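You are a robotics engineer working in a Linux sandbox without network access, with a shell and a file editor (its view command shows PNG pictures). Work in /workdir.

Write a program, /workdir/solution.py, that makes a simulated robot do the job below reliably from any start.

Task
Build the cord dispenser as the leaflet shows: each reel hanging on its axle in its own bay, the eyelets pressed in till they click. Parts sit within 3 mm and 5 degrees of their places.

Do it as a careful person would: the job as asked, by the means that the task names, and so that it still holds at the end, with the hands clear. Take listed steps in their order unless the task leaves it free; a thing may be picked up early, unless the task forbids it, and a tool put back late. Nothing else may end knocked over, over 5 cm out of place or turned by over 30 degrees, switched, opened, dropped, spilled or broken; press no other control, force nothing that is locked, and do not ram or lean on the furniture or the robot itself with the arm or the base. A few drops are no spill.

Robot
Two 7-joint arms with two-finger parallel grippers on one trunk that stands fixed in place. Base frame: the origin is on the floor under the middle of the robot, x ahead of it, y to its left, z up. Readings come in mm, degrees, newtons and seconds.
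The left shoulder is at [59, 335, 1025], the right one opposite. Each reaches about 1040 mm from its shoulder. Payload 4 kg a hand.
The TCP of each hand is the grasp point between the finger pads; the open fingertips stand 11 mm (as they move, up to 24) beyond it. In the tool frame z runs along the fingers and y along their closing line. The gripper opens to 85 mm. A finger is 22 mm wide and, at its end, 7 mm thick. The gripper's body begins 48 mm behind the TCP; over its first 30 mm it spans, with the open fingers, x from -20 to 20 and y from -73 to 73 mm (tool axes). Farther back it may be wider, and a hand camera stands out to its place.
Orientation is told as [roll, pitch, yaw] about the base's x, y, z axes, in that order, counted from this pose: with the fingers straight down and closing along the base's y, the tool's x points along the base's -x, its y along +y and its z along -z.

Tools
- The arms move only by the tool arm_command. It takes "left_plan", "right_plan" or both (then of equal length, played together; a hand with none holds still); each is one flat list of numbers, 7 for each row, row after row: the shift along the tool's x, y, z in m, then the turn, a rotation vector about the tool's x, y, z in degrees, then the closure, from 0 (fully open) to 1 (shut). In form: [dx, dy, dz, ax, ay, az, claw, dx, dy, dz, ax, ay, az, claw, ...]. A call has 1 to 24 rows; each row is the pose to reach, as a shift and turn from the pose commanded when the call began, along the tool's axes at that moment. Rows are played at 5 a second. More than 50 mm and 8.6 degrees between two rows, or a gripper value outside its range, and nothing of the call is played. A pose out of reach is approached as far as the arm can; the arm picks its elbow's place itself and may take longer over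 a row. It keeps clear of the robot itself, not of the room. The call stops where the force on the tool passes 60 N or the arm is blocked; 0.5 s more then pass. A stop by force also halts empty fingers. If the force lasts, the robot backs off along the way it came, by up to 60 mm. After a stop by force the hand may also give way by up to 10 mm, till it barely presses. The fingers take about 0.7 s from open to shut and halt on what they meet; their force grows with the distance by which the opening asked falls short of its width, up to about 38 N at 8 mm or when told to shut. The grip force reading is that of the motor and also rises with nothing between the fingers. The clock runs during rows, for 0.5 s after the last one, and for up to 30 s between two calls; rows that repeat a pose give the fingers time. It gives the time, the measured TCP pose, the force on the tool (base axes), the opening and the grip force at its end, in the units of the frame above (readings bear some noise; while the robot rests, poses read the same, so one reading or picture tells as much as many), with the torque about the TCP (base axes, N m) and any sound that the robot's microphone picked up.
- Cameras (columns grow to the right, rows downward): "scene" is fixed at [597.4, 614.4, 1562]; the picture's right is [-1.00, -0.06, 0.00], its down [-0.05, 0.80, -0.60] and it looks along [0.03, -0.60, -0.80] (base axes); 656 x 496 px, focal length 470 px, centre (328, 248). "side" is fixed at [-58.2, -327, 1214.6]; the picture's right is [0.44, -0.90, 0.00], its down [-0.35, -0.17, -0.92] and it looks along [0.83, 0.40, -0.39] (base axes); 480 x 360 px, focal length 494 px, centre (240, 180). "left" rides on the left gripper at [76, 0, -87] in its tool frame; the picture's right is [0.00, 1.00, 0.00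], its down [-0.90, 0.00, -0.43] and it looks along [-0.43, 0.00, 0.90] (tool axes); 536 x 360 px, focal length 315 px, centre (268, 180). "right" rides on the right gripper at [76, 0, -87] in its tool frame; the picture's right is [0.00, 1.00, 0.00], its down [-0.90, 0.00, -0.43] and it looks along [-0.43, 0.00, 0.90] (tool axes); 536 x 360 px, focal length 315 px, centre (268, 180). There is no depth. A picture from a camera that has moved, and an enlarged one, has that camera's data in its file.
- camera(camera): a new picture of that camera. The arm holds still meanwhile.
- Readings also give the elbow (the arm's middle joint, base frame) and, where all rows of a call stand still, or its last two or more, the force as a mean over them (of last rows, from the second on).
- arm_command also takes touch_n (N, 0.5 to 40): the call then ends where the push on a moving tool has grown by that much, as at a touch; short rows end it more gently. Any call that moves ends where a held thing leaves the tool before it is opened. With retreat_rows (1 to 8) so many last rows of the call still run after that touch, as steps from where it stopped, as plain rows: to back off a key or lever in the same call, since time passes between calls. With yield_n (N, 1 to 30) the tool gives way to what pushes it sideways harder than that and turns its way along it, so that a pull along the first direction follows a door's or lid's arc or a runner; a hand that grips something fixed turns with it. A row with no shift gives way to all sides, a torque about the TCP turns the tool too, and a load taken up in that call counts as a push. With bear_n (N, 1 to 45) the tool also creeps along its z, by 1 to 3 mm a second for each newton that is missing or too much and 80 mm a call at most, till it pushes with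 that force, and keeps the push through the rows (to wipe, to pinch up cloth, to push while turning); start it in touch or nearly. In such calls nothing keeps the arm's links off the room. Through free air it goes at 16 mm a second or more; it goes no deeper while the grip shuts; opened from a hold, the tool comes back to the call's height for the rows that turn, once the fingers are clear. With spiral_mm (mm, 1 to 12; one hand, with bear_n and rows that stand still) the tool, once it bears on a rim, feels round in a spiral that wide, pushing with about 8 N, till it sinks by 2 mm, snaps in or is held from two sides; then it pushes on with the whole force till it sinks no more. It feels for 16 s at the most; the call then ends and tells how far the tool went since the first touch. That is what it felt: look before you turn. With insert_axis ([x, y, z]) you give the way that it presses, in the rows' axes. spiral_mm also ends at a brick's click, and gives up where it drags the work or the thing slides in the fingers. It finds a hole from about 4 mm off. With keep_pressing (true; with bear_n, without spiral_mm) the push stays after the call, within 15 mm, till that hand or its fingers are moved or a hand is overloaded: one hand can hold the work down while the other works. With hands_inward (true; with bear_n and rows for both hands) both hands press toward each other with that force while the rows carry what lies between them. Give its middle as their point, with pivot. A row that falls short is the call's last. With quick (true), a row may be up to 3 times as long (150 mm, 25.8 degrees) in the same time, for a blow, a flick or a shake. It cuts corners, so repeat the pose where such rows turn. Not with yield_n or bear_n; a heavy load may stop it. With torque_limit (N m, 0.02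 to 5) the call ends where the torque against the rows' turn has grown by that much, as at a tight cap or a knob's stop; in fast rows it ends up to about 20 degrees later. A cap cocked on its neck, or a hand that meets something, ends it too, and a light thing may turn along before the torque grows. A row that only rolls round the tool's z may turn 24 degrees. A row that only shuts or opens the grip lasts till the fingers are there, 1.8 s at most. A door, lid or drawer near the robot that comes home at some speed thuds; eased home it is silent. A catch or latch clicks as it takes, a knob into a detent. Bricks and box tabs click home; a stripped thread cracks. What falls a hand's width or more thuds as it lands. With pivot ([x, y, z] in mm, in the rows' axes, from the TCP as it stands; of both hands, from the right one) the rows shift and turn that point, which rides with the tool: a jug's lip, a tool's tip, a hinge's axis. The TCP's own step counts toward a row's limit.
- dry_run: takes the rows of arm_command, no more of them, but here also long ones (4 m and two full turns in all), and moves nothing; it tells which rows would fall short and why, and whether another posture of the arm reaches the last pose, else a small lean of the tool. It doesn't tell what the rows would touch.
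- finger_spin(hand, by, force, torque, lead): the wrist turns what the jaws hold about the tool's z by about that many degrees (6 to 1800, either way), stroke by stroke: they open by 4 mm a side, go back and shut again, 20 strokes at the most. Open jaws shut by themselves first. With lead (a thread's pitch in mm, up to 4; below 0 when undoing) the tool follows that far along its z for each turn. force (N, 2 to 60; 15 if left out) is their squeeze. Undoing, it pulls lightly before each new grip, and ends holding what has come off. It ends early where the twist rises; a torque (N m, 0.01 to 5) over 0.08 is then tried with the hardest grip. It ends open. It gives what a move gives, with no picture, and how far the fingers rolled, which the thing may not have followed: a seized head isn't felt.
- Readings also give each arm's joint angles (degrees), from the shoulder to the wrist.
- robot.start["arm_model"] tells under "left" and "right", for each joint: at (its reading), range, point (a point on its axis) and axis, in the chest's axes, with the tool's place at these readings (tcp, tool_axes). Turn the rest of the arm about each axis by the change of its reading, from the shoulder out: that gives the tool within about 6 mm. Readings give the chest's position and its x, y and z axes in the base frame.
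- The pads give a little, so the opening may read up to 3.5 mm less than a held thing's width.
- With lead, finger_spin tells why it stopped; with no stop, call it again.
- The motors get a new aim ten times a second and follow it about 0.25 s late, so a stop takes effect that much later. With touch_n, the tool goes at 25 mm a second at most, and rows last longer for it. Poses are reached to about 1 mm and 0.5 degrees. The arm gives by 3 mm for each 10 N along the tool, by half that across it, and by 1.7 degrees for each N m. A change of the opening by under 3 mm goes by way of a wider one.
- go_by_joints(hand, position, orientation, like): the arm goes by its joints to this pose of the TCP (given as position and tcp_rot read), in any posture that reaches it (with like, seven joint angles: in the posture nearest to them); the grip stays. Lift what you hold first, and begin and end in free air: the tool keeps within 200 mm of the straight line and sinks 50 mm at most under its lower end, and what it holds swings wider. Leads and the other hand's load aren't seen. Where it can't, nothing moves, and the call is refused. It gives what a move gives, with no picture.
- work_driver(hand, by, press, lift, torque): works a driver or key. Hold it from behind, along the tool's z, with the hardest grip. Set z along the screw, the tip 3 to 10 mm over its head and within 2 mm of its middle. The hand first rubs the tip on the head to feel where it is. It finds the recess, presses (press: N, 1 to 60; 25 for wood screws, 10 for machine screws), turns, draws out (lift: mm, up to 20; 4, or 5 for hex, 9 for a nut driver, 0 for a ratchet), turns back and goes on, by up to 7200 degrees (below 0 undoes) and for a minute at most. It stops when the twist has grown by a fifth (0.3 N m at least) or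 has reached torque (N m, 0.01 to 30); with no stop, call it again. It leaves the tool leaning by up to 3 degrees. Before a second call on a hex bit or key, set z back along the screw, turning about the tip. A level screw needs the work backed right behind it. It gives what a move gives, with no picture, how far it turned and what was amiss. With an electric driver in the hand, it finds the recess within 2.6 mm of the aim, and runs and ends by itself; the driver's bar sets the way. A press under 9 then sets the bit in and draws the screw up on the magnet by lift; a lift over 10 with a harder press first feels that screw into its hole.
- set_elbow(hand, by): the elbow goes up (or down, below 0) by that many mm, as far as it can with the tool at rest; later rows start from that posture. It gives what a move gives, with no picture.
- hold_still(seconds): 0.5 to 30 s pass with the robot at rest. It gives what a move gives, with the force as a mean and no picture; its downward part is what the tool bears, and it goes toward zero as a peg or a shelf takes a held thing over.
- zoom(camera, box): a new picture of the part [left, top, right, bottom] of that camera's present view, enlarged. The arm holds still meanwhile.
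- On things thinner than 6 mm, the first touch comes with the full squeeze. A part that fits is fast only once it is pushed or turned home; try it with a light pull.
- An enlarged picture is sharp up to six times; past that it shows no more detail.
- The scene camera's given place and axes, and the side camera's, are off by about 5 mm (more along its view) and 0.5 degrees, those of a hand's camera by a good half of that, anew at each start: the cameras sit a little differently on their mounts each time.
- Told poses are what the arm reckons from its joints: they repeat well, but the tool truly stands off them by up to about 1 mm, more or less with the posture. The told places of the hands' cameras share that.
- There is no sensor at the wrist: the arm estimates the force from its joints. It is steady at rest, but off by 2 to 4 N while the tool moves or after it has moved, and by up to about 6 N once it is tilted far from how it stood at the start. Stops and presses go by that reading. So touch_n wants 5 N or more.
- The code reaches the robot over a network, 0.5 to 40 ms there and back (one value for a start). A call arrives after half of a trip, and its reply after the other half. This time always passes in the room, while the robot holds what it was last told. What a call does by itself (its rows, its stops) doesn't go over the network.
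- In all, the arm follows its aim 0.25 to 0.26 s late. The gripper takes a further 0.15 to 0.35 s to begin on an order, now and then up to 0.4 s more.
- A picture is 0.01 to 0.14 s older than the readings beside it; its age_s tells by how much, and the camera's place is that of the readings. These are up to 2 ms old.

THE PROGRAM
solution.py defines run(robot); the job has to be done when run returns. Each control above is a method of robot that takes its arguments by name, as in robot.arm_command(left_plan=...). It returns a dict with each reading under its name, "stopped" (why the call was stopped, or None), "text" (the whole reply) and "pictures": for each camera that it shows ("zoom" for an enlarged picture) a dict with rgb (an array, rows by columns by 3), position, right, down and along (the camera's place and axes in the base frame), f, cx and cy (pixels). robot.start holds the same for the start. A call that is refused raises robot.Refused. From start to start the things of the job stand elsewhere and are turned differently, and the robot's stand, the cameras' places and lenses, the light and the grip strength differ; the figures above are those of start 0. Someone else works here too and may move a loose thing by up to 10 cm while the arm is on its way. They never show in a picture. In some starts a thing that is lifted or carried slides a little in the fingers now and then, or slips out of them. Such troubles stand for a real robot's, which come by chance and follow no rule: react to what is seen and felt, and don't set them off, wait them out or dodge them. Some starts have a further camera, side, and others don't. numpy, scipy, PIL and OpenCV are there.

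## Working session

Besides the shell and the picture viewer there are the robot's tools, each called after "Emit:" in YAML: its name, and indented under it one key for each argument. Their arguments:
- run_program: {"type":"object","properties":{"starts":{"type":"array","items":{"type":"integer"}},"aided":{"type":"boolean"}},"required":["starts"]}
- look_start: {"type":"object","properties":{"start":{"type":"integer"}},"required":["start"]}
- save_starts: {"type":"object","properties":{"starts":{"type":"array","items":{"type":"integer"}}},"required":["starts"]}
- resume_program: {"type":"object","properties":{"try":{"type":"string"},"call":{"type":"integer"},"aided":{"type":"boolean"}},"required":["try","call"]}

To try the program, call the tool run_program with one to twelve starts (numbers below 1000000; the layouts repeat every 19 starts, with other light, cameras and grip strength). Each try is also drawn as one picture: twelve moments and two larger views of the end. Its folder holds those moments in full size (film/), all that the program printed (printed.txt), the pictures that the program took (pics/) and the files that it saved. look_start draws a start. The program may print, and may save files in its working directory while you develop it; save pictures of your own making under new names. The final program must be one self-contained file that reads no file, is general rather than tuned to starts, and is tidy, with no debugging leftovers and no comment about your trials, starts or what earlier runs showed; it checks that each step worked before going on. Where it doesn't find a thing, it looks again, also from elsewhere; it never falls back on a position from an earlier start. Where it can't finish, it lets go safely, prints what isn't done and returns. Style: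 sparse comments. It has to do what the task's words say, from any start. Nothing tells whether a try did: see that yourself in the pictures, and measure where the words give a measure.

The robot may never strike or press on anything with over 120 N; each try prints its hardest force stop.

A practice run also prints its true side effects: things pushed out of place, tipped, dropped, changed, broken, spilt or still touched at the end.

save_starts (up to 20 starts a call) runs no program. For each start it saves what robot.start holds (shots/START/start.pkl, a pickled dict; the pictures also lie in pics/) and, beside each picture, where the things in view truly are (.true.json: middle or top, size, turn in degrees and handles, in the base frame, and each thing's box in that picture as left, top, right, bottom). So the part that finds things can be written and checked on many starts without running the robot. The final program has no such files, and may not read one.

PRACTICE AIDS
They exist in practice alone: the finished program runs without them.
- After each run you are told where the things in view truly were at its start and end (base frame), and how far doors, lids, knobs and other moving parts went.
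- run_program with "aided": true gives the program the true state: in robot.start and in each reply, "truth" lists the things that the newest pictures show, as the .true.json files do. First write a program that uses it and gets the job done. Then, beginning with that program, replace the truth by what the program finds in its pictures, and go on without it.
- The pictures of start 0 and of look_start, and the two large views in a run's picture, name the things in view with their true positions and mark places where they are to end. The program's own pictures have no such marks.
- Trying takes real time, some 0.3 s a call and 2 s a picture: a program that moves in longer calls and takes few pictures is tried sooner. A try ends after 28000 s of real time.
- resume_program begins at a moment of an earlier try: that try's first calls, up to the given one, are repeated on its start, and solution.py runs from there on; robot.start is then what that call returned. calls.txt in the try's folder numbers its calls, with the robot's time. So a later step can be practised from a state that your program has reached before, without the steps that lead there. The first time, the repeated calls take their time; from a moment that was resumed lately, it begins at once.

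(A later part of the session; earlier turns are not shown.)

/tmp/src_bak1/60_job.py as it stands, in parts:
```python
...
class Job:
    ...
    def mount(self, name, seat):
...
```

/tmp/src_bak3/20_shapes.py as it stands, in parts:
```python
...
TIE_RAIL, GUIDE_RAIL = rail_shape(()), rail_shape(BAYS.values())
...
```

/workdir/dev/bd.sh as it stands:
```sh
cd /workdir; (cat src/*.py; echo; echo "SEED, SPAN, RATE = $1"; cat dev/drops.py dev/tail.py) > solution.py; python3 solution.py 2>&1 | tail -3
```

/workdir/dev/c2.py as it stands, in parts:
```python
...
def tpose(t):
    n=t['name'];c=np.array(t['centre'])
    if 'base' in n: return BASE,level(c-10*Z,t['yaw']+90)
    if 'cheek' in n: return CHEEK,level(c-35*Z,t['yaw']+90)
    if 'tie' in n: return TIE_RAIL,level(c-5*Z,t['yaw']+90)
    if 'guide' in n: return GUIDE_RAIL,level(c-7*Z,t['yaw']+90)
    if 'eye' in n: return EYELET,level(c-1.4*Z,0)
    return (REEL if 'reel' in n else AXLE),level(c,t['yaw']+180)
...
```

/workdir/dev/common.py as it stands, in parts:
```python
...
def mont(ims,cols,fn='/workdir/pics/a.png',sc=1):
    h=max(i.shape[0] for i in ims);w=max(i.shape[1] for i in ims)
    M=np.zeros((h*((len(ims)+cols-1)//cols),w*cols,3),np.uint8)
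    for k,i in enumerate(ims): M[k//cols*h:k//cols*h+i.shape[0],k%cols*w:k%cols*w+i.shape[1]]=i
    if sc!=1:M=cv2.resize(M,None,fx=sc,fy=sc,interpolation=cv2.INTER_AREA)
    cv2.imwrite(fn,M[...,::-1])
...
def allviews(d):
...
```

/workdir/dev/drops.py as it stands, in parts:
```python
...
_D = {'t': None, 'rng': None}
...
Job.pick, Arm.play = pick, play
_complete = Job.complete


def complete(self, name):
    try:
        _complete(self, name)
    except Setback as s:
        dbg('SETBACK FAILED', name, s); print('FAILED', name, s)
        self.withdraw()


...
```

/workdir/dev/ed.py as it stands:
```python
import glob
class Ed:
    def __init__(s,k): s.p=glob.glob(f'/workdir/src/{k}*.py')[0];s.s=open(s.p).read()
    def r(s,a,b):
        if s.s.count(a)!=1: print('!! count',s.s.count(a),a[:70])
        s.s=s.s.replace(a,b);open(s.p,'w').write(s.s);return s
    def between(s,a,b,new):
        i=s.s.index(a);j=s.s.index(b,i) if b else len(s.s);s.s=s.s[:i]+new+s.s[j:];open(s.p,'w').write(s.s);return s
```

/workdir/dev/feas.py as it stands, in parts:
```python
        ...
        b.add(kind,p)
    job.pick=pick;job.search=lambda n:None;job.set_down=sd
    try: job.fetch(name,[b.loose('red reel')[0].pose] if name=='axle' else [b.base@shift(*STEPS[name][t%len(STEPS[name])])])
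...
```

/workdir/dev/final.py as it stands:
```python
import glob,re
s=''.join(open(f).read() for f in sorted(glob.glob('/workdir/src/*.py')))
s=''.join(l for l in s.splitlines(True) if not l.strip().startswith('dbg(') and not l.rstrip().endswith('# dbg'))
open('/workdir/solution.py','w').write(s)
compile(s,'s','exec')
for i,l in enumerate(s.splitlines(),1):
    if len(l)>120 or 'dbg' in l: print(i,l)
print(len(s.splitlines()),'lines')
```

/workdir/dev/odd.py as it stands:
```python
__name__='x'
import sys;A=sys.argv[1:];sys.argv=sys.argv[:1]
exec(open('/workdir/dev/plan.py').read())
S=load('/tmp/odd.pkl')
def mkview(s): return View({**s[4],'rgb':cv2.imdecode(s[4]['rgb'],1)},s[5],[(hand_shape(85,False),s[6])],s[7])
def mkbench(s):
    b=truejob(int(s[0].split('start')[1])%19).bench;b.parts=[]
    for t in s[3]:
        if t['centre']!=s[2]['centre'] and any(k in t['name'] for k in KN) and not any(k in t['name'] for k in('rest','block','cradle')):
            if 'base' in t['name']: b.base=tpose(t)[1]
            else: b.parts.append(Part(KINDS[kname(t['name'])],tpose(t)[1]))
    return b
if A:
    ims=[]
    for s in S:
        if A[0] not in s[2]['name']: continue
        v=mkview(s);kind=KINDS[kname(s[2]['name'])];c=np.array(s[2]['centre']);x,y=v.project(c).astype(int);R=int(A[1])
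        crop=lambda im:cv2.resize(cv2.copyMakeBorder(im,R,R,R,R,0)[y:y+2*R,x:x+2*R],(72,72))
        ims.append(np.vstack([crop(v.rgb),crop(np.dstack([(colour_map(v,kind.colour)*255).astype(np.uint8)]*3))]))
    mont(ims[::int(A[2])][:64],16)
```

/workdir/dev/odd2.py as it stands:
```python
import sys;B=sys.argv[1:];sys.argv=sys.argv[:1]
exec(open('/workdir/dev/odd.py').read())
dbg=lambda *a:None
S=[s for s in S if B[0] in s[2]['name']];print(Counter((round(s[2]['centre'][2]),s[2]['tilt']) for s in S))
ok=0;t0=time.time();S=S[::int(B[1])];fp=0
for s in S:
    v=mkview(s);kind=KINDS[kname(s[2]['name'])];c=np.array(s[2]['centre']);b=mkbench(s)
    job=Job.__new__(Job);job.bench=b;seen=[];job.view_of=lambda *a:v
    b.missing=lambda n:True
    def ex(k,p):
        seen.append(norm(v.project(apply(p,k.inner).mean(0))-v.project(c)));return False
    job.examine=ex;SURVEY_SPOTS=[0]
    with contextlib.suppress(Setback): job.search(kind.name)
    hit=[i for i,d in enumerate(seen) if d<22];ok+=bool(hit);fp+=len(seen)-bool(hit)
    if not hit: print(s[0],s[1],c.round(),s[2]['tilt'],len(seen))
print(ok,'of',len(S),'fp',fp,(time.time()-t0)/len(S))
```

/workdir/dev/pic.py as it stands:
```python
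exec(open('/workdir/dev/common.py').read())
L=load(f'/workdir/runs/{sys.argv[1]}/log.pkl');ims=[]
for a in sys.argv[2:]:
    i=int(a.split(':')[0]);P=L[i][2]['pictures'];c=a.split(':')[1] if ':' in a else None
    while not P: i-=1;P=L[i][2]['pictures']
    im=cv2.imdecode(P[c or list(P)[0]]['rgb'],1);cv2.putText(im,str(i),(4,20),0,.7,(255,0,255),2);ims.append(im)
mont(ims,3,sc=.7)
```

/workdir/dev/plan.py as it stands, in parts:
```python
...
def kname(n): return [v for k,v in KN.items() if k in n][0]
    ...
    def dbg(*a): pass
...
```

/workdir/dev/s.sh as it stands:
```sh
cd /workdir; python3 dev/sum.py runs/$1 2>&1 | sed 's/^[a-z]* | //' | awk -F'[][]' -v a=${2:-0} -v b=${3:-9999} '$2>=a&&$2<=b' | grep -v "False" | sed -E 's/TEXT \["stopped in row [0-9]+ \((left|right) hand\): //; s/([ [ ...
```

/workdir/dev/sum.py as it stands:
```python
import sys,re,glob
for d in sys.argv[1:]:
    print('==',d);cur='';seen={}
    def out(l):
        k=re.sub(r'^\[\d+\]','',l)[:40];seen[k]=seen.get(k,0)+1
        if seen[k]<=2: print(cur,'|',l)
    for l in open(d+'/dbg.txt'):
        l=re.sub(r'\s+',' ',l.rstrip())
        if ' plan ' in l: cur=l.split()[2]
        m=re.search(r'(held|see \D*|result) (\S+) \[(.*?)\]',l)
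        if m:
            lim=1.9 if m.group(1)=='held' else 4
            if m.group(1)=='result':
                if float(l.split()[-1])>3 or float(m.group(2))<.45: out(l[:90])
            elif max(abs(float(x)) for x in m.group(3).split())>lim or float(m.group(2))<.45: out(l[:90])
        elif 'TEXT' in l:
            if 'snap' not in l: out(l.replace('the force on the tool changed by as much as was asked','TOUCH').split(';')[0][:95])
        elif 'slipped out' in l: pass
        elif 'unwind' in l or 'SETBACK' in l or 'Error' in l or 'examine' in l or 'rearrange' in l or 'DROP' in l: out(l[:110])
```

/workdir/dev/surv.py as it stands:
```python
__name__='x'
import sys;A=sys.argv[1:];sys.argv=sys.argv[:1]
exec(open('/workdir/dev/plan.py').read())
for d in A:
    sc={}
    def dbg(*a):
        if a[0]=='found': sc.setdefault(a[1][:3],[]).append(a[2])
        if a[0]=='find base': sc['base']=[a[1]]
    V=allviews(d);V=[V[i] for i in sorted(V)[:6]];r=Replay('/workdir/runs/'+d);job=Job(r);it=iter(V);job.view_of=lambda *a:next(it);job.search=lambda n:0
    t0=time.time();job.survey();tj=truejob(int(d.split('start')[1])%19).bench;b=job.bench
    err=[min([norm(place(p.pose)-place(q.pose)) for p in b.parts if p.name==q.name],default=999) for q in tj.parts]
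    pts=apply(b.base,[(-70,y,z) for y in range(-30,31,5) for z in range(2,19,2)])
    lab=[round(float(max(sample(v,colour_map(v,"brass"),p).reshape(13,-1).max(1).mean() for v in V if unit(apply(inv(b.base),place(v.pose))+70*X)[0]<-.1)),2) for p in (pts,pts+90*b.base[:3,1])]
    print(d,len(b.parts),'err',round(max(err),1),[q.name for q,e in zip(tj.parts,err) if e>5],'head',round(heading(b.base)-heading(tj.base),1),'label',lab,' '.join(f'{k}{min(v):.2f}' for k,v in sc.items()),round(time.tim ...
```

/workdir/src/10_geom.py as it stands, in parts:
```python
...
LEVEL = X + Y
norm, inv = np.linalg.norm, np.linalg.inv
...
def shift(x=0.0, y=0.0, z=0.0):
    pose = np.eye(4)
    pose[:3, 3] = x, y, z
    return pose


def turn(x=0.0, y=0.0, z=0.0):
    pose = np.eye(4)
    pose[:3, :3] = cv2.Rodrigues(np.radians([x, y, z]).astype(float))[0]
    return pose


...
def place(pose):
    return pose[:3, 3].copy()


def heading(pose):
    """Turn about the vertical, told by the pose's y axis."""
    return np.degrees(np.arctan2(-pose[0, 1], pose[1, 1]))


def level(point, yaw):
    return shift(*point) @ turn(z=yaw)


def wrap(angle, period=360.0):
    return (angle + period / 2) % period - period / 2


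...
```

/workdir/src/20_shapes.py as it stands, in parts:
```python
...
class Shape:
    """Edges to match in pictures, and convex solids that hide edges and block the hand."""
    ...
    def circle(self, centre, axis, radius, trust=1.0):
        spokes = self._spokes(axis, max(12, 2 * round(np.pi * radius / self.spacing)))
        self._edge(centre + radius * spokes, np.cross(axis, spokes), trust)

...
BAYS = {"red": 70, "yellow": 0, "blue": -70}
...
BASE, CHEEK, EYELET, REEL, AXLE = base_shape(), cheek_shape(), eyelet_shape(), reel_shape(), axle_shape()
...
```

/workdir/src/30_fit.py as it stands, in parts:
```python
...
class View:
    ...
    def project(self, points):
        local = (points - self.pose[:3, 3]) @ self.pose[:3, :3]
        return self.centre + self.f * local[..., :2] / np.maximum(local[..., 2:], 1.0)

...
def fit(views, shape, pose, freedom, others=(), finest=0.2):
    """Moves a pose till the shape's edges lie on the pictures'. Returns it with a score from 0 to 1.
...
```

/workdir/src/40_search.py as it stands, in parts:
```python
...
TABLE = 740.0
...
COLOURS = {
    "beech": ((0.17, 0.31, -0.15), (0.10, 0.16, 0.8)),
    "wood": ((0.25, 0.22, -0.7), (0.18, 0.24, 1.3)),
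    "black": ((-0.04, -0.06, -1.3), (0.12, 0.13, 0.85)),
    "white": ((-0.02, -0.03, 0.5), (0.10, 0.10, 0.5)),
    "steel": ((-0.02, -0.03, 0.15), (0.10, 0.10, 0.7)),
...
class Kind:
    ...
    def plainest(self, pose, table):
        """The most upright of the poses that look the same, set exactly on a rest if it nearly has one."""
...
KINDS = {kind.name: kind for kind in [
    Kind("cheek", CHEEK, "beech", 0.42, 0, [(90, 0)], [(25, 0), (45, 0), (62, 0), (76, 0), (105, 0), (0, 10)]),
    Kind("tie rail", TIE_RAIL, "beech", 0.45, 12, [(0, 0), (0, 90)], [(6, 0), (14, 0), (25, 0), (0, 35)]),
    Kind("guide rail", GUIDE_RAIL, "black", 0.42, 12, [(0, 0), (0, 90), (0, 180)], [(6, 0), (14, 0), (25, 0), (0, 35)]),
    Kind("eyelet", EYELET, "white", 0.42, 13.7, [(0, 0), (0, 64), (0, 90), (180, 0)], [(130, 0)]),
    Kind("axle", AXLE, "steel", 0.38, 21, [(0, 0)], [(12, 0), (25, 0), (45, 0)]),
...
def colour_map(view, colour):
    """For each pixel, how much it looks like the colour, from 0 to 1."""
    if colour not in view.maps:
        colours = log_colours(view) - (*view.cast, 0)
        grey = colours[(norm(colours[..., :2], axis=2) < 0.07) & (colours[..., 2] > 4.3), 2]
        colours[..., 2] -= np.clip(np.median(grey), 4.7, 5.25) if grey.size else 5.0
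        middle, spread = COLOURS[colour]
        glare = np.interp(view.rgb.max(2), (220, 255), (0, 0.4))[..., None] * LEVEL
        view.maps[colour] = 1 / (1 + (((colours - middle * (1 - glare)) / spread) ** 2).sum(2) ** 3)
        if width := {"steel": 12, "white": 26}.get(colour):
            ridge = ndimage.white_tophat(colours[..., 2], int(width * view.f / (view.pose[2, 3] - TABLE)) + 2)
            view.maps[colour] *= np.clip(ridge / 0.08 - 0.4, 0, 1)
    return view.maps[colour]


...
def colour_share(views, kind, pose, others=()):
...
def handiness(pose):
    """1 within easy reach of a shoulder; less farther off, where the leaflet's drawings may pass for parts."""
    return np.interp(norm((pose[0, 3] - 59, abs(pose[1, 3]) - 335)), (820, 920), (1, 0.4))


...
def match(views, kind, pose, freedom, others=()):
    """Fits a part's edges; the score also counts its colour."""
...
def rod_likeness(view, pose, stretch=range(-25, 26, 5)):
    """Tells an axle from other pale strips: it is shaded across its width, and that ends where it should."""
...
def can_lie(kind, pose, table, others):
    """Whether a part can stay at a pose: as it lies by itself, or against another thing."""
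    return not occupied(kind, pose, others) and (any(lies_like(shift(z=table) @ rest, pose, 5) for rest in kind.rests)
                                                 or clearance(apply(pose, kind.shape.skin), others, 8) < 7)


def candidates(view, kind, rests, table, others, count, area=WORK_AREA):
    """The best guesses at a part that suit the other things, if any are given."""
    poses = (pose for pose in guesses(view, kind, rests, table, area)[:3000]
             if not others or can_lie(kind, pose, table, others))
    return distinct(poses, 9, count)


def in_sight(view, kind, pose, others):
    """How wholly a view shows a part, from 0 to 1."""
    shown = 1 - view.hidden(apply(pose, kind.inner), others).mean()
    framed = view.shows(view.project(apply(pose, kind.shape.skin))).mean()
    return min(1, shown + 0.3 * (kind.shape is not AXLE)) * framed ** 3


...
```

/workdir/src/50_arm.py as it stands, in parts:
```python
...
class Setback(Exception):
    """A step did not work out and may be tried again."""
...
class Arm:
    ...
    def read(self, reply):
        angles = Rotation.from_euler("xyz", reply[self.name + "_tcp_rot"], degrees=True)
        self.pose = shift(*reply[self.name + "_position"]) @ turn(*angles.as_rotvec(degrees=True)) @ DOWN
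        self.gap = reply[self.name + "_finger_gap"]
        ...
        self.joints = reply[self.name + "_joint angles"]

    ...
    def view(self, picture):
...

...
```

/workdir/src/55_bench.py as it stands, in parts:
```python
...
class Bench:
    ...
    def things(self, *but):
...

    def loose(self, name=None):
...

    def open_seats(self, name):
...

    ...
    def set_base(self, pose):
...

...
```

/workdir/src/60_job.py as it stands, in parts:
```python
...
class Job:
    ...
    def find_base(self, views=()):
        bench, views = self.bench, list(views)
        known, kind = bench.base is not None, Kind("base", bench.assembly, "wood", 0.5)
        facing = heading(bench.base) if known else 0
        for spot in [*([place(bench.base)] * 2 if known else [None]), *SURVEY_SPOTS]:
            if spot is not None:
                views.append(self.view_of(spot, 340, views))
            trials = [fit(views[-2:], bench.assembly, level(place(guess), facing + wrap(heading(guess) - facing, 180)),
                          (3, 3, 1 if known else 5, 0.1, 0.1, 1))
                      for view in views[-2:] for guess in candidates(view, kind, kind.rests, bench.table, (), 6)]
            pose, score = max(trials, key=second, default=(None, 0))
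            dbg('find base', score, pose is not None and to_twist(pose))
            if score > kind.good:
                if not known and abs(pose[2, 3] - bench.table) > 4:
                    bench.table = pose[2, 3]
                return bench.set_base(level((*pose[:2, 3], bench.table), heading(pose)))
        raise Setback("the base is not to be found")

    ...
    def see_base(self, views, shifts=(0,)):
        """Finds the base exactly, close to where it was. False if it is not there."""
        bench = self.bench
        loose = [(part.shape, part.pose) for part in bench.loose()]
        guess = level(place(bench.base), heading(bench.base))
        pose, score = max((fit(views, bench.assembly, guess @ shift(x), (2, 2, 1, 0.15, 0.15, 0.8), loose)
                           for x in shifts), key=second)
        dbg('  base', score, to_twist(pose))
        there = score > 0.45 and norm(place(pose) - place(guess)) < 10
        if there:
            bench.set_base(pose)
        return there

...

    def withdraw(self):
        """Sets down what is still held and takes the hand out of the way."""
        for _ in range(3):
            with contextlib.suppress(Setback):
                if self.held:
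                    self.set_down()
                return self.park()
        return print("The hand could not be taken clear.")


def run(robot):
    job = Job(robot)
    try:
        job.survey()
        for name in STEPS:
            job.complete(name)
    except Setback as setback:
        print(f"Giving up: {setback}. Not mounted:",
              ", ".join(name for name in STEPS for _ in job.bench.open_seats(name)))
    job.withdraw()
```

View /workdir/pics/a.png

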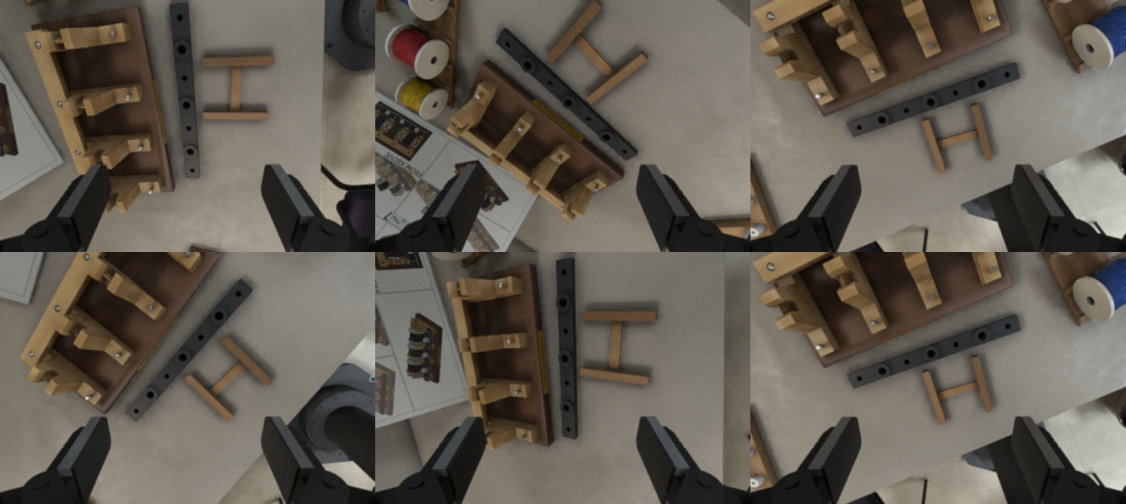

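```bash
cd /workdir && sed -n 1,100p src/20_shapes.py | grep -n "def \|\"\"\"" | cut -c1-150; grep -l "examine guide" runs/*/dbg.txt; cat > dev/boss.py <<'E'
exec(open('/workdir/dev/c2.py').read())
B=Shape(1.5)
for y in BAYS.values(): B.circle(np.array([0,y,13]),Z,10.6)
for d,calls in (('017_start116',(182,190)),('015_start25',(424,))):
    os.environ['N']=str(max(calls)+1);V=allviews(d)
    for c in (*calls,12,16):
        W=[V[i] for i in sorted(V) if i<=c][-3:]
        t=[t for v in W for t in v.truth if t['name']=='guide rail'][-1];P=fit(W,GUIDE_RAIL,tpose(t)[1],np.ones(6)*.5)[0]
        print(d,c,[round(float(fit(W,B,P@shift(0,y),(.5,.5,.7,.1,.1,.1))[1]),2) for y in (0,35,-35)])
E
timeout 500 python3 dev/boss.py 2>&1 | tail
```

```text
5:    """Edges to match in pictures, and convex solids that hide edges and block the hand."""
7:    def __init__(self, spacing):
12:    def _edge(self, points, tangents, trust):
17:    def line(self, a, b, trust=1.0):
22:    def outline(self, corners, trust=1.0):
27:    def _spokes(axis, count):
31:    def circle(self, centre, axis, radius, trust=1.0):
35:    def solid(self, corners):
40:    def box(self, xs, ys, zs):
43:    def drum(self, centre, axis, radius, length, trust=1.0, rims=(-1, 1), sides=True):
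54:    def add(self, other, offset):
61:    def skin(self):
62:        """Points on and between the corners of the solids."""
68:    def edges(self, eye):
69:        """Points, tangents and trust of the edges that can be seen from eye."""
83:    def hides(self, points, eye, margin):
94:    def distance(self, points):
98:def rectangle(x, y, z, at=0.0):
runs/013_start18/dbg.txt
runs/014_start15/dbg.txt
runs/015_start22/dbg.txt
runs/015_start25/dbg.txt
runs/017_start116/dbg.txt
    arm.move(goal)
    ~~~~~~~~^^^^^^
  File "/workdir/src/50_arm.py", line 108, in move
    stop = self.play(self.way(self.aim, goal, step, turn_step))
  File "/workdir/src/50_arm.py", line 86, in play
    reply = self.call(self.robot.arm_command, **{self.name + "_plan": np.ravel(rows).tolist()}, **options)
  File "/workdir/src/50_arm.py", line 43, in call
    reply = control(**arguments)
  File "<string>", line 59, in f
Replay.End: 6 arm_command
```

```bash
cd /workdir && sed -i "1i __name__='x'" dev/boss.py && grep -h "examine guide" runs/013_start18/dbg.txt runs/014_start15/dbg.txt runs/015_start22/dbg.txt | cut -c1-90 | awk '!s[$4 substr($6,1,3)]++' | head -8; sed -i "s/(424,))):/(424,)),('016_start107',()),('016_start110',()),('014_start15',())):/; s/max(calls)+1/max((*calls,20))+1/" dev/boss.py; timeout 500 python3 dev/boss.py 2>&1 | tail -14
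```

```text
[178]  examine guide rail 0.74 [610.7   26.03 761.48 179.9   -6.09   0.01] True
[384]  examine guide rail 0.73 [ 631.55   42.99  750.6   126.27    2.21 -126.27] True
[417]  examine guide rail 0.46 [477.35 309.63 750.6  -34.87  85.01  34.87] True
[455]  examine guide rail 0.08 [899.18   8.53 752.07   0.67  24.74 -21.24] False
[652]  examine guide rail 0.07 [467.38 499.95 761.5   -3.26  81.14  -3.53] False
[171]  examine guide rail 0.71 [537.85  51.82 752.    -0.     0.     6.52] True
017_start116 182 [0.45, 0.15, 0.15]
017_start116 190 [0.49, 0.14, 0.14]
017_start116 12 [0.45, 0.09, 0.05]
017_start116 16 [0.43, 0.12, 0.03]
015_start25 424 [0.5, 0.08, 0.09]
015_start25 12 [0.46, 0.05, 0.05]
015_start25 16 [0.46, 0.06, 0.07]
016_start107 12 [0.47, 0.05, 0.04]
016_start107 16 [0.41, 0.1, 0.04]
016_start110 12 [0.57, 0.09, 0.04]
016_start110 16 [0.52, 0.06, 0.03]
014_start15 12 [0.59, 0.1, 0.05]
014_start15 16 [0.5, 0.1, 0.03]
```

```bash
cd /workdir && python3 - <<'E' 2>&1 | tail
exec(open('dev/ed.py').read())
Ed(20).r('''def eyelet_shape():''','''def bosses_shape():
    shape = Shape(1.5)
    for y in BAYS.values():
        shape.circle(np.array([0, y, 13]), Z, 10.6)
    return shape


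def eyelet_shape():''')
e=Ed(60)
e.between('''            # A rail's plain underside''','''        dbg(' examine',''','''            trials = sorted((match(close, kind, pose, freedom, things) for pose, _ in trials), key=second)[-keep:]
        pose, score = trials[0]
        if kind.shape is GUIDE_RAIL and abs(pose[2, 2]) > 0.7:
            # The plain underside fits either side; only the bosses tell them apart.
            pose = pose if pose[2, 2] > 0 else pose @ over
            dbg('   bosses', fit(close, bosses_shape(), pose, (1, 1, 2.5, 0.1, 0.1, 0.1), things)[1])
            upright = fit(close, bosses_shape(), pose, (1, 1, 2.5, 0.1, 0.1, 0.1), things)[1] > 0.28
            pose = match(close, kind, pose if upright else pose @ over, 2 * freedom, things)[0]
        pose, score = kind.plainest(pose, bench.table), score * handiness(guess)
''')
e.r('''        bench, wide, close, poses = self.bench, [], [], [guess]
''','''        bench, things, wide, close, poses = self.bench, self.bench.things(), [], [], [guess]
''')
e.r('bench.table, bench.things(), 5,\n','bench.table, things, 5,\n')
e.r('or not can_lie(kind, pose, bench.table, bench.things()):','or not can_lie(kind, pose, bench.table, things):')
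E
N=200 timeout 250 python3 dev/exam.py 017_start116 182 2>&1 | tail -4 | cut -c1-250;N=200 timeout 250 python3 dev/exam.py 013_start18 178 2>&1 | tail -4 | cut -c1-250
```

```text
182 [([657.0, 43.0, 747.0], -97.0, 0)]
   bosses 0.45
 examine guide rail 0.73 [656.81  42.24 739.7    0.    -0.   172.79] True
178 [([611.0, 26.0, 759.0], -94.0, 0)]
   bosses 0.51
 examine guide rail 0.74 [611.26  26.16 752.    -0.    -0.   176.08] True
```

```bash
cd /workdir && (timeout 560 python3 -u dev/odd2.py reel 2 > /tmp/o1 2>&1 & timeout 560 python3 -u dev/odd2.py axle 4 > /tmp/o2 2>&1; wait); tail -n 16 /tmp/o1 /tmp/o2 | cut -c1-330
```

```text
==> /tmp/o1 <==
Counter({(787, 90): 11, (771, 79): 7, (813, 41): 6, (763, 0): 3, (773, 84): 3, (825, 32): 3, (824, 44): 3, (827, 143): 3, (792, 76): 3, (819, 86): 3, (768, 90): 2, (767, 90): 2, (771, 80): 1, (772, 79): 1, (827, 32): 1, (813, 42): 1, (831, 119): 1})
017_start118 1722 [715.  46. 813.] 41 0
017_start118 2235 [735. -23. 824.] 44 1
017_start129 786 [736. -19. 827.] 143 0
24 of 27 fp 15 3.7380995132305004

==> /tmp/o2 <==
Counter({(745, 90): 39, (756, 67): 4, (755, 69): 4, (755, 70): 3, (754, 72): 3, (771, 84): 3, (786, 90): 3, (757, 65): 3, (753, 90): 3, (791, 21): 3, (765, 90): 3, (819, 136): 3, (785, 135): 3, (801, 150): 3, (778, 117): 3, (770, 81): 2, (770, 79): 2, (768, 79): 2, (766, 90): 2, (791, 160): 2, (817, 87): 2, (769, 81): 1, (755, 6
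015_start20 625 [ 763. -126.  770.] 79 2
015_start22 1266 [ 575. -286.  745.] 90 3
015_start25 1281 [ 695. -112.  786.] 90 0
015_start25 1295 [ 695. -112.  786.] 90 0
017_start116 1265 [ 725. -309.  756.] 67 0
017_start118 990 [727.  59. 791.] 21 0
017_start118 1757 [728.  60. 765.] 90 1
017_start118 1922 [ 623. -120.  745.] 90 1
017_start118 2296 [743. -10. 791.] 160 0
017_start118 2317 [751. -12. 785.] 135 1
017_start129 424 [618. -83. 766.] 90 1
017_start129 544 [638. -31. 745.] 90 0
017_start129 924 [710. -22. 778.] 117 0
12 of 25 fp 14 8.137740077972412
```

```bash
cd /workdir && cat > dev/odd3.py <<'E'
import sys;B=sys.argv[1:];sys.argv=sys.argv[:1]
exec(open('/workdir/dev/odd.py').read())
ims=[]
for s in S:
    if B[0] in s[2]['name'] and str(s[1]) in B[1:]:
        v=mkview(s);kind=KINDS[kname(s[2]['name'])];c=np.array(s[2]['centre']);x,y=v.project(c).astype(int);R=55;b=mkbench(s)
        crop=lambda im:cv2.resize(cv2.copyMakeBorder(im,R,R,R,R,0)[y:y+2*R,x:x+2*R],(165,165))
        ims.append(np.vstack([crop(v.rgb),crop(np.dstack([(colour_map(v,kind.colour)*255).astype(np.uint8)]*3))]))
        P,sc=max((fit([v],AXLE,level(c,yaw)@turn(x=90-s[2]['tilt']),np.array([1,1,1,2,0,3]),b.things()) for yaw in range(0,360,6)),key=second)
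        print(s[0],s[1],np.array([sc,colour_share([v],kind,P,b.things()),rod_likeness(v,P),in_sight(v,kind,P,b.things()),can_lie(kind,P,740,b.things())]))
mont(ims,7)
E
timeout 500 python3 dev/odd3.py axle 1266 1265 1757 1922 424 544 2>&1 | tail; for s in 112:1167 112:1337 114:414 116:1108 129:360 129:1096; do sh dev/s.sh 017_start${s%:*} ${s#*:} $((${s#*:}+200)) | grep -v "TOUCH\|held\|see " | head -5 | cut -c1-70; done
```

```text
015_start22 1266 [0.6  0.15 1.1  1.   1.  ]
017_start116 1265 [0.37 0.   0.58 0.61 1.  ]
017_start118 1757 [0.69 0.95 0.16 0.11 1.  ]
017_start118 1922 [0.72 0.   0.95 0.   1.  ]
017_start129 424 [0.72 0.   0.53 0.   0.  ]
017_start129 544 [0.52 0.63 1.08 1.   1.  ]
[1167] DROP axle [ 641 -239 776]
[1181] examine axle 0.53 [ 631 -248 756 4.59 -36 -161] True
[1313] ! the axle is not where it was
[1327] examine axle 0.63 [ 628 -244 755 7.05 -28 -149] True
[1337] DROP axle [ 582 -244 795]
[1337] DROP axle [ 582 -244 795]
[1351] examine axle 0.6 [ 628 -231 752 8.9 -17 -124] True
[1359] ! the axle was not between the fingers
[1372] examine axle 0.57 [ 631 -226 744 0. -0. -118] True
[1372] rearrange axle right 8.66 [ 673 -264 761 0. 0. 26] [-0. -0. 0.]
[414] DROP axle [ 555 -247 790]
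[429] examine axle 0.68 [ 555 -265 744 -0. 0. -178] True
[1108] DROP axle [ 609 -301 787]
[1122] examine axle 0.57 [ 609 -303 761 -0. -0. 13] True
[1142] examine axle 0.55 [ 752 -181 748 0. -0. -179] True
[1222] examine axle 0.63 [ 751 -180 750 -0. 0. -179] True
[1249] ! the blue reel is not where it was
[360] DROP axle [ 618 -204 776]
[374] examine axle 0.55 [ 611 -205 744 0. -0. -18] True
[421] DROP red reel [654 -63 844]
[433] examine red reel 0.8 [617 -83 768 -0. -0. 7.42] True
[433] rearrange red reel left 1.09 [ 617 -144 776 -0. 0. -0.5 ] [ 1.94
[1096] DROP axle [ 535 -212 787]
[1111] examine axle 0.66 [ 512 -230 744 -0. -0. 179] True
[1173] ! the blue reel does not go in
[1199] ! the blue reel does not go in
[1238] DROP blue reel [735 -27 841]
```

View /workdir/pics/a.png

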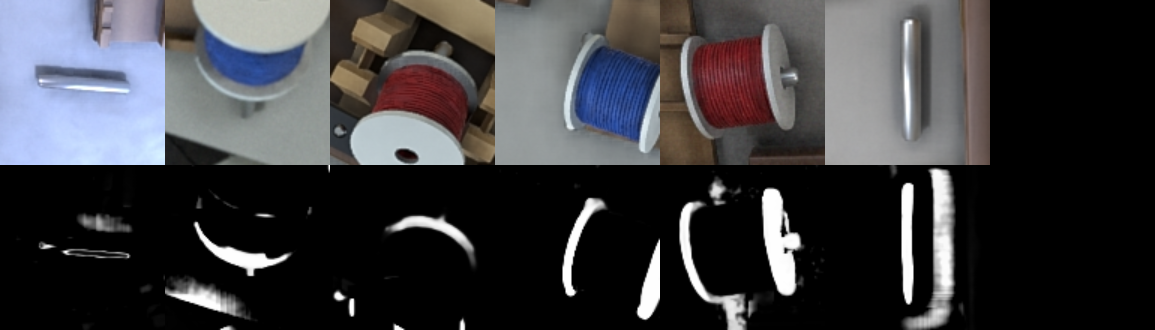

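```bash
cd /workdir && python3 - <<'E' 2>&1 | tail
exec(open('dev/ed.py').read())
e=Ed(40)
e.between('''        middle, spread = COLOURS[colour]''','''    return view.maps[colour]''','''        middle, spread = COLOURS[colour]
        glare, stands_out = np.interp(view.rgb.max(2), (220, 255), (0, 0.4))[..., None] * LEVEL, 1
        if width := {"steel": 12, "white": 26}.get(colour):
            ridge = ndimage.white_tophat(colours[..., 2], int(width * view.f / (view.pose[2, 3] - TABLE)) + 2)
            stands_out, spread = np.clip(ridge / 0.08 - 0.4, 0, 1), spread * (1 + 3 * glare)
        view.maps[colour] = stands_out / (1 + (((colours - middle * (1 - glare)) / spread) ** 2).sum(2) ** 3)
''')
e=Ed(60)
e.between('''    def complete(self''','''    def withdraw(''','''    def mount(self, name):
        """Mounts one part of a sort, trying again after setbacks."""
        count, troubles = len(self.bench.open_seats(name)), Counter()
        for _ in range(24):
            try:
                self.advance(name)
            except Setback as setback:
                dbg('SETBACK', setback)
                troubles[str(setback)] += 1
                if troubles[str(setback)] > 5:
                    raise
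            if len(self.bench.open_seats(name)) < count:
                return
        raise Setback(f"the {name} cannot be taken to its place")

''')
e.r('''            job.complete(name)
''','''            while job.bench.open_seats(name):
                job.mount(name)
''')
s=open('dev/drops.py').read()
s=s[:s.index('_complete = Job.complete')]+'''_advance = Job.advance


def advance(self, name):
    if len(_L.log) > 950:
        raise Setback('too long')
    _advance(self, name)


Job.advance = advance
'''
open('dev/drops.py','w').write(s)
E
python3 dev/final.py; for d in runs/01[2-7]_*; do awk -v d=$d '/DROP/{exit} /not where/{print d,$0; exit}' $d/dbg.txt; done | cut -c1-100; (N=20 timeout 560 python3 -u dev/surv.py 016_start110 016_start101 014_start15 015_start22 016_start107 > /tmp/o1 2>&1 & timeout 560 python3 -u dev/feas.py tie flip edge > /tmp/o2 2>&1; wait); tail -n 12 /tmp/o1 /tmp/o2 | cut -c1-250
```

```text
1740 lines
runs/016_start110 [286] SETBACK the axle is not where it was
runs/017_start117 [160] SETBACK the base was not where it had been
==> /tmp/o1 <==
016_start110 15 err 2.2 [] head 0.5 label [0.39, 0.02] base0.82 che0.67 tie0.67 gui0.64 eye0.65 red0.70 yel0.63 blu0.71 axl0.63 62
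016_start101 11 err 999 ['axle', 'axle', 'yellow reel', 'axle'] head 0.5 label [0.48, 0.02] base0.79 che0.59 tie0.70 gui0.76 eye0.65 red0.67 yel0.48 blu0.70 axl0.43 55
014_start15 14 err 55.2 ['axle'] head 0.5 label [0.43, 0.02] base0.82 che0.70 tie0.71 gui0.65 eye0.57 red0.67 yel0.65 blu0.71 axl0.24 59
015_start22 14 err 55.3 ['axle'] head -0.5 label [0.33, 0.02] base0.82 che0.67 tie0.67 gui0.69 eye0.70 red0.69 yel0.56 blu0.65 axl0.49 55
016_start107 14 err 999 ['yellow reel'] head -0.0 label [0.37, 0.02] base0.74 che0.59 tie0.60 gui0.59 eye0.57 red0.59 yel0.55 blu0.63 axl0.56 47

==> /tmp/o2 <==
Traceback (most recent call last):
  File "/workdir/dev/feas.py", line 31, in <module>
    try: job.fetch(name,[b.loose('red reel')[0].pose] if name=='axle' else [b.base@shift(*STEPS[name][t%len(STEPS[name])])])
         ~~~~~~~~~^^^^^^^^^^^^^^^^^^^^^^^^^^^^^^^^^^^^^^^^^^^^^^^^^^^^^^^^^^^^^^^^^^^^^^^^^^^^^^^^^^^^^^^^^^^^^^^^^^^^^^^^^^
  File "/workdir/src/60_job.py", line 254, in fetch
    parts = [part for part in parts if self.bench.on_base(part)] or parts
                              ^^^^^
TypeError: 'NoneType' object is not iterable
```

```bash
cd /workdir && awk -F'[][]' '$2>=150 && $2<=175' runs/017_start117/dbg.txt | grep -v plan | cut -c1-100; grep -h "  base " runs/01[67]_*/dbg.txt | awk '{print int($3*20)/20}' | sort -n | uniq -c | tr '\n' ';'; sed -i 's/job.search=lambda n:None/job.search=b.loose/' dev/feas.py;  timeout 560 python3 -u dev/feas.py tie flip edge 2>&1 | tail -4 | cut -c1-250
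```

```text
[151] find base 0.42 [725.28 -24.94 740.07  -0.05   0.08  -4.27]
[154] find base 0.44 [724.71 -25.27 740.45  -0.08  -0.    -4.23]
[157] find base 0.14 [703.15  28.37 738.42  -0.04  -0.    -4.6 ]
[160] find base 0.64 [729.75  44.84 739.7   -0.04   0.06  -4.29]
[160] SETBACK the base was not where it had been
[161]   carried 219.79
[162]   held 0.77 [-0.08 -0.22  1.31 -0.21 -9.44  0.  ] gap 22.1
[162]   base 0.66 [730.42  44.22 740.48  -0.44   0.18  -4.34]
[162]   off 2.54 [ -1.06  -0.95 161.23   0.2   -9.5   -0.12]
[163] TEXT ['left hand out of reach, approached as far as the arm can: row 8 (row 8: joint 4 at its 
[165]   held 0.84 [ 0.01 -0.22  0.33 -0.15 -1.14  0.05] gap 22.1
[165]   base 0.59 [730.03  45.16 739.29  -0.12   0.14  -4.24]
[165]   off 3.07 [-2.49 -0.34 26.83 -0.49 -1.61  0.18]
[166] TEXT ['left hand out of reach, approached as far as the arm can: row 1 (row 1: joint 4 at its 
[167] TEXT ['left hand out of reach, approached as far as the arm can: row 3 (row 3: joint 4 at its 
[168] TEXT ['left hand out of reach, approached as far as the arm can: row 2 (row 2: joint 4 at its 
[168] SETBACK the left arm stopped: out of reach
[169] TEXT ['left hand out of reach, approached as far as the arm can: row 4 (row 4: joint 4 at its 
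[170] TEXT ['left hand out of reach, approached as far as the arm can: row 1 (row 1: joint 4 at its 
[171] TEXT ['left hand out of reach, approached as far as the arm can: row 1 (row 1: joint 4 at its 
[171] SETBACK the left arm stopped: out of reach
[173]   carried 120.6
[175]   held 0.78 [ 0.08 -0.08  0.06  0.04 -0.14  0.01] gap 22.1
      2 0.3;      3 0.4;     16 0.45;     63 0.5;    221 0.55;    289 0.6;    220 0.65;     97 0.7;     24 0.75;     23 0.8;     22 0.85;     60 0.9;tie 22>9(12s) 17>11(13s) 23>12(15s) 18>9(18s) - - 25>9(16s) - 19>13(18s) 17>11(15s) 25>12(18s) -
flip 92>61>2(2s) 92>30>5(10s) 89>31>5(11s) 92>28>2(3s) 92>61>2(2s) 92>61>3(3s) 90>61>3(2s) 91>28>2(4s) 92>61>6(11s) 91>61>5(8s) 89>61>5(7s) 89>61>2(1s)
edge 73>2(1s) 60>5(5s) 63>5(9s) 63>2(2s) - 65>3(3s) 63>3(1s) - 61>6(10s) 64>5(9s) 60>5(5s) -
```

```bash
cd /workdir && awk -F'[][]' '$2>=125 && $2<=150' runs/017_start117/dbg.txt | cut -c1-260; echo; awk -F'[][]' '$2>=175 && $2<=235' runs/017_start117/dbg.txt | grep -v "push\|held\|base\|off" | cut -c1-150; grep -h "plan tie" runs/01[67]*/dbg.txt | awk '{printf "%s %s; ",$5,$6}'; timeout 100 python3 dev/pic.py 017_start117 142 145 148 2>&1 | tail -3
```

```text
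[126]   base 0.59 [729.84  44.99 739.56  -0.16   0.18  -4.32]
[126]   result 0.61 [-1.02 -0.1   1.44 -0.02  0.81 -0.14] 2.44
[126]  plan tie rail left 9.3 (array([586.54,  60.44, 752.  ]), array([  2.23, -16.85,   0.  ]), array([523.12,  50.49,   0.4 ]), array([689.78,  62.66,  52.63]))
[130]   see tie rail 0.8 [-0.68 -0.49  0.03 -0.03 -0.03 -0.18] [585.94  59.86 752.03] 0.63
[132]   gap 23.5 [0.9 0.1 0.7] [-0.3  -0.29  0.04  0.03  0.14  0.02]
[137]   carried 119.44
[138]   held 0.84 [-0.12 -0.25  0.36 -0.12 -0.53 -0.19] gap 23.5
[138]   base 0.61 [730.3   45.21 739.57  -0.17   0.1   -4.3 ]
[138]   off 0.59 [-0.25 -0.19 61.41 -0.38 -0.63  0.16]
[140]   held 0.87 [-0.14 -0.22  0.3  -0.21  0.3   0.01] gap 23.5
[140]   base 0.51 [730.3   45.05 739.34  -0.08   0.04  -4.25]
[140]   off 1.16 [-0.06 -0.79 26.25 -0.38  0.14 -0.37]
[142]   held 0.86 [-0.06 -0.05  0.07 -0.06  0.23  0.01] gap 23.5
[142]   base 0.44 [730.32  45.38 739.11  -0.03  -0.05  -4.31]
[145] find base 0.12 [672.86  47.76 741.5    0.01  -0.09  83.72]
[148] find base 0.46 [725.45 -25.09 740.12  -0.06   0.16  -4.41]

[179]  plan tie rail left 9.3 (array([586.54,  60.44, 752.  ]), array([  2.23, -16.85,   0.  ]), array([523.12,  50.49,   0.4 ]), array([689.78,  62.6
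[182]   see tie rail 0.8 [ 1.13  0.47  0.02 -0.04 -0.02 -0.21] [587.6   61.05 752.02] 0.63
[184]   gap 23.5 [ 1.6 -0.5  1.4] [ 0.22  0.69  0.8  -0.08 -0.44 -0.19]
[189]   carried 119.44
[210]   carried 199.55
[217]   down (0, 0) [-0.02 -0.55  1.67  0.15 -0.07  0.12] [-1.6 -0.3  2. ]
[222]   result 0.66 [ 0.06 -1.54  3.06 -0.5  -3.92 -0.26] 5.15
[226]   result 0.71 [ 0.53  0.73  0.49 -0.12 -2.64 -0.23] 1.46
[226]  plan guide rail left 2.52 (array([532.45,  53.36, 752.  ]), array([-0., -0.,  0.]), array([555.66,  56.84,  21.19]), array([696.38,  78.83,  57
[230]   see guide rail 0.61 [ 0.31 -0.71 -0.05 -0.08 -0.   -0.07] [532.85  52.7  751.95] 0.79
[232]   gap 22.1 [ 1.7 -1.  -0.5] [ 0.12 -0.34  0.61  0.1   0.28  0.06]
left 9.55; left 9.7; left 9.15; left 13.25; left 11.13; left 11.48; left 8.68; left 9.67; left 12.83; left 10.37; left 9.46; left 9.78; left 9.89; left 10.59; left 9.32; left 10.92; left 11.2; left 9.3; left 9.3; left 9.12; left 9.5; left 9.13; left 9.39; None inf; None inf; None inf; None inf; None inf; None inf; None inf; None inf; None inf; None inf; None inf; None inf; None inf; None inf; 
```

View /workdir/pics/a.png

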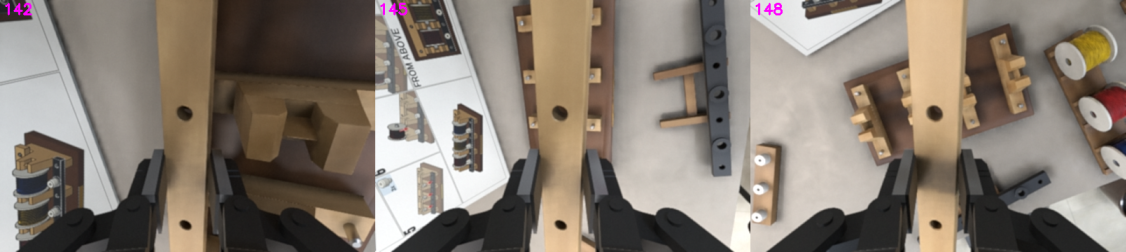

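```bash
cd /workdir && python3 - <<'E' 2>&1 | tail
exec(open('dev/ed.py').read())
e=Ed(60)
e.r('''        there = score > 0.45 and norm(place(pose) - place(guess)) < 10
''','''        way = norm(place(pose) - place(guess))
        there = way < 10 and score > (0.33 if way < 2 else 0.45)
''')
e.between('''            trials = [fit(views[-2:], bench.assembly, level''','''            dbg('find base\'''','''            poses = [level(place(guess), facing + wrap(heading(guess) - facing, 180))
                     for view in views[-2:] for guess in candidates(view, kind, kind.rests, bench.table, (), 6)]
            if known:
                poses = [bench.base] + [pose @ shift(0, y) for pose in poses for y in BAYS.values()]
            pose, score = max((fit(views[-2:], bench.assembly, pose, (3, 3, 1 if known else 5, 0.1, 0.1, 1))
                               for pose in poses), key=second, default=(None, 0))
''')
s=open('dev/drops.py').read()
s=s.replace('''    _advance(self, name)
''','''    r = _D['rng']
    if r and not self.held and r.random() < RATE.get('move', 0):
        if r.random() < 0.3:
            self.bench.set_base(shift(r.uniform(-40, 0), r.uniform(-40, 40)) @ self.bench.base @ turn(z=r.uniform(-8, 8)))
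            dbg('DROP moved base')
        elif self.bench.loose(name):
            for p in self.bench.loose(name)[:1]:
                p.pose = shift(r.uniform(-40, 40), 60 * np.sign(p.pose[1, 3])) @ p.pose
            dbg('DROP moved', name)
    _advance(self, name)
''')
open('dev/drops.py','w').write(s)
E
python3 dev/final.py; sh dev/bd.sh "5, 30, dict(cheek=.1, rail=.12, eyelet=.14, axle=.08, reel=.12, move=.04)"; cp -r src /tmp/src_bak5
```

```text
1743 lines
```

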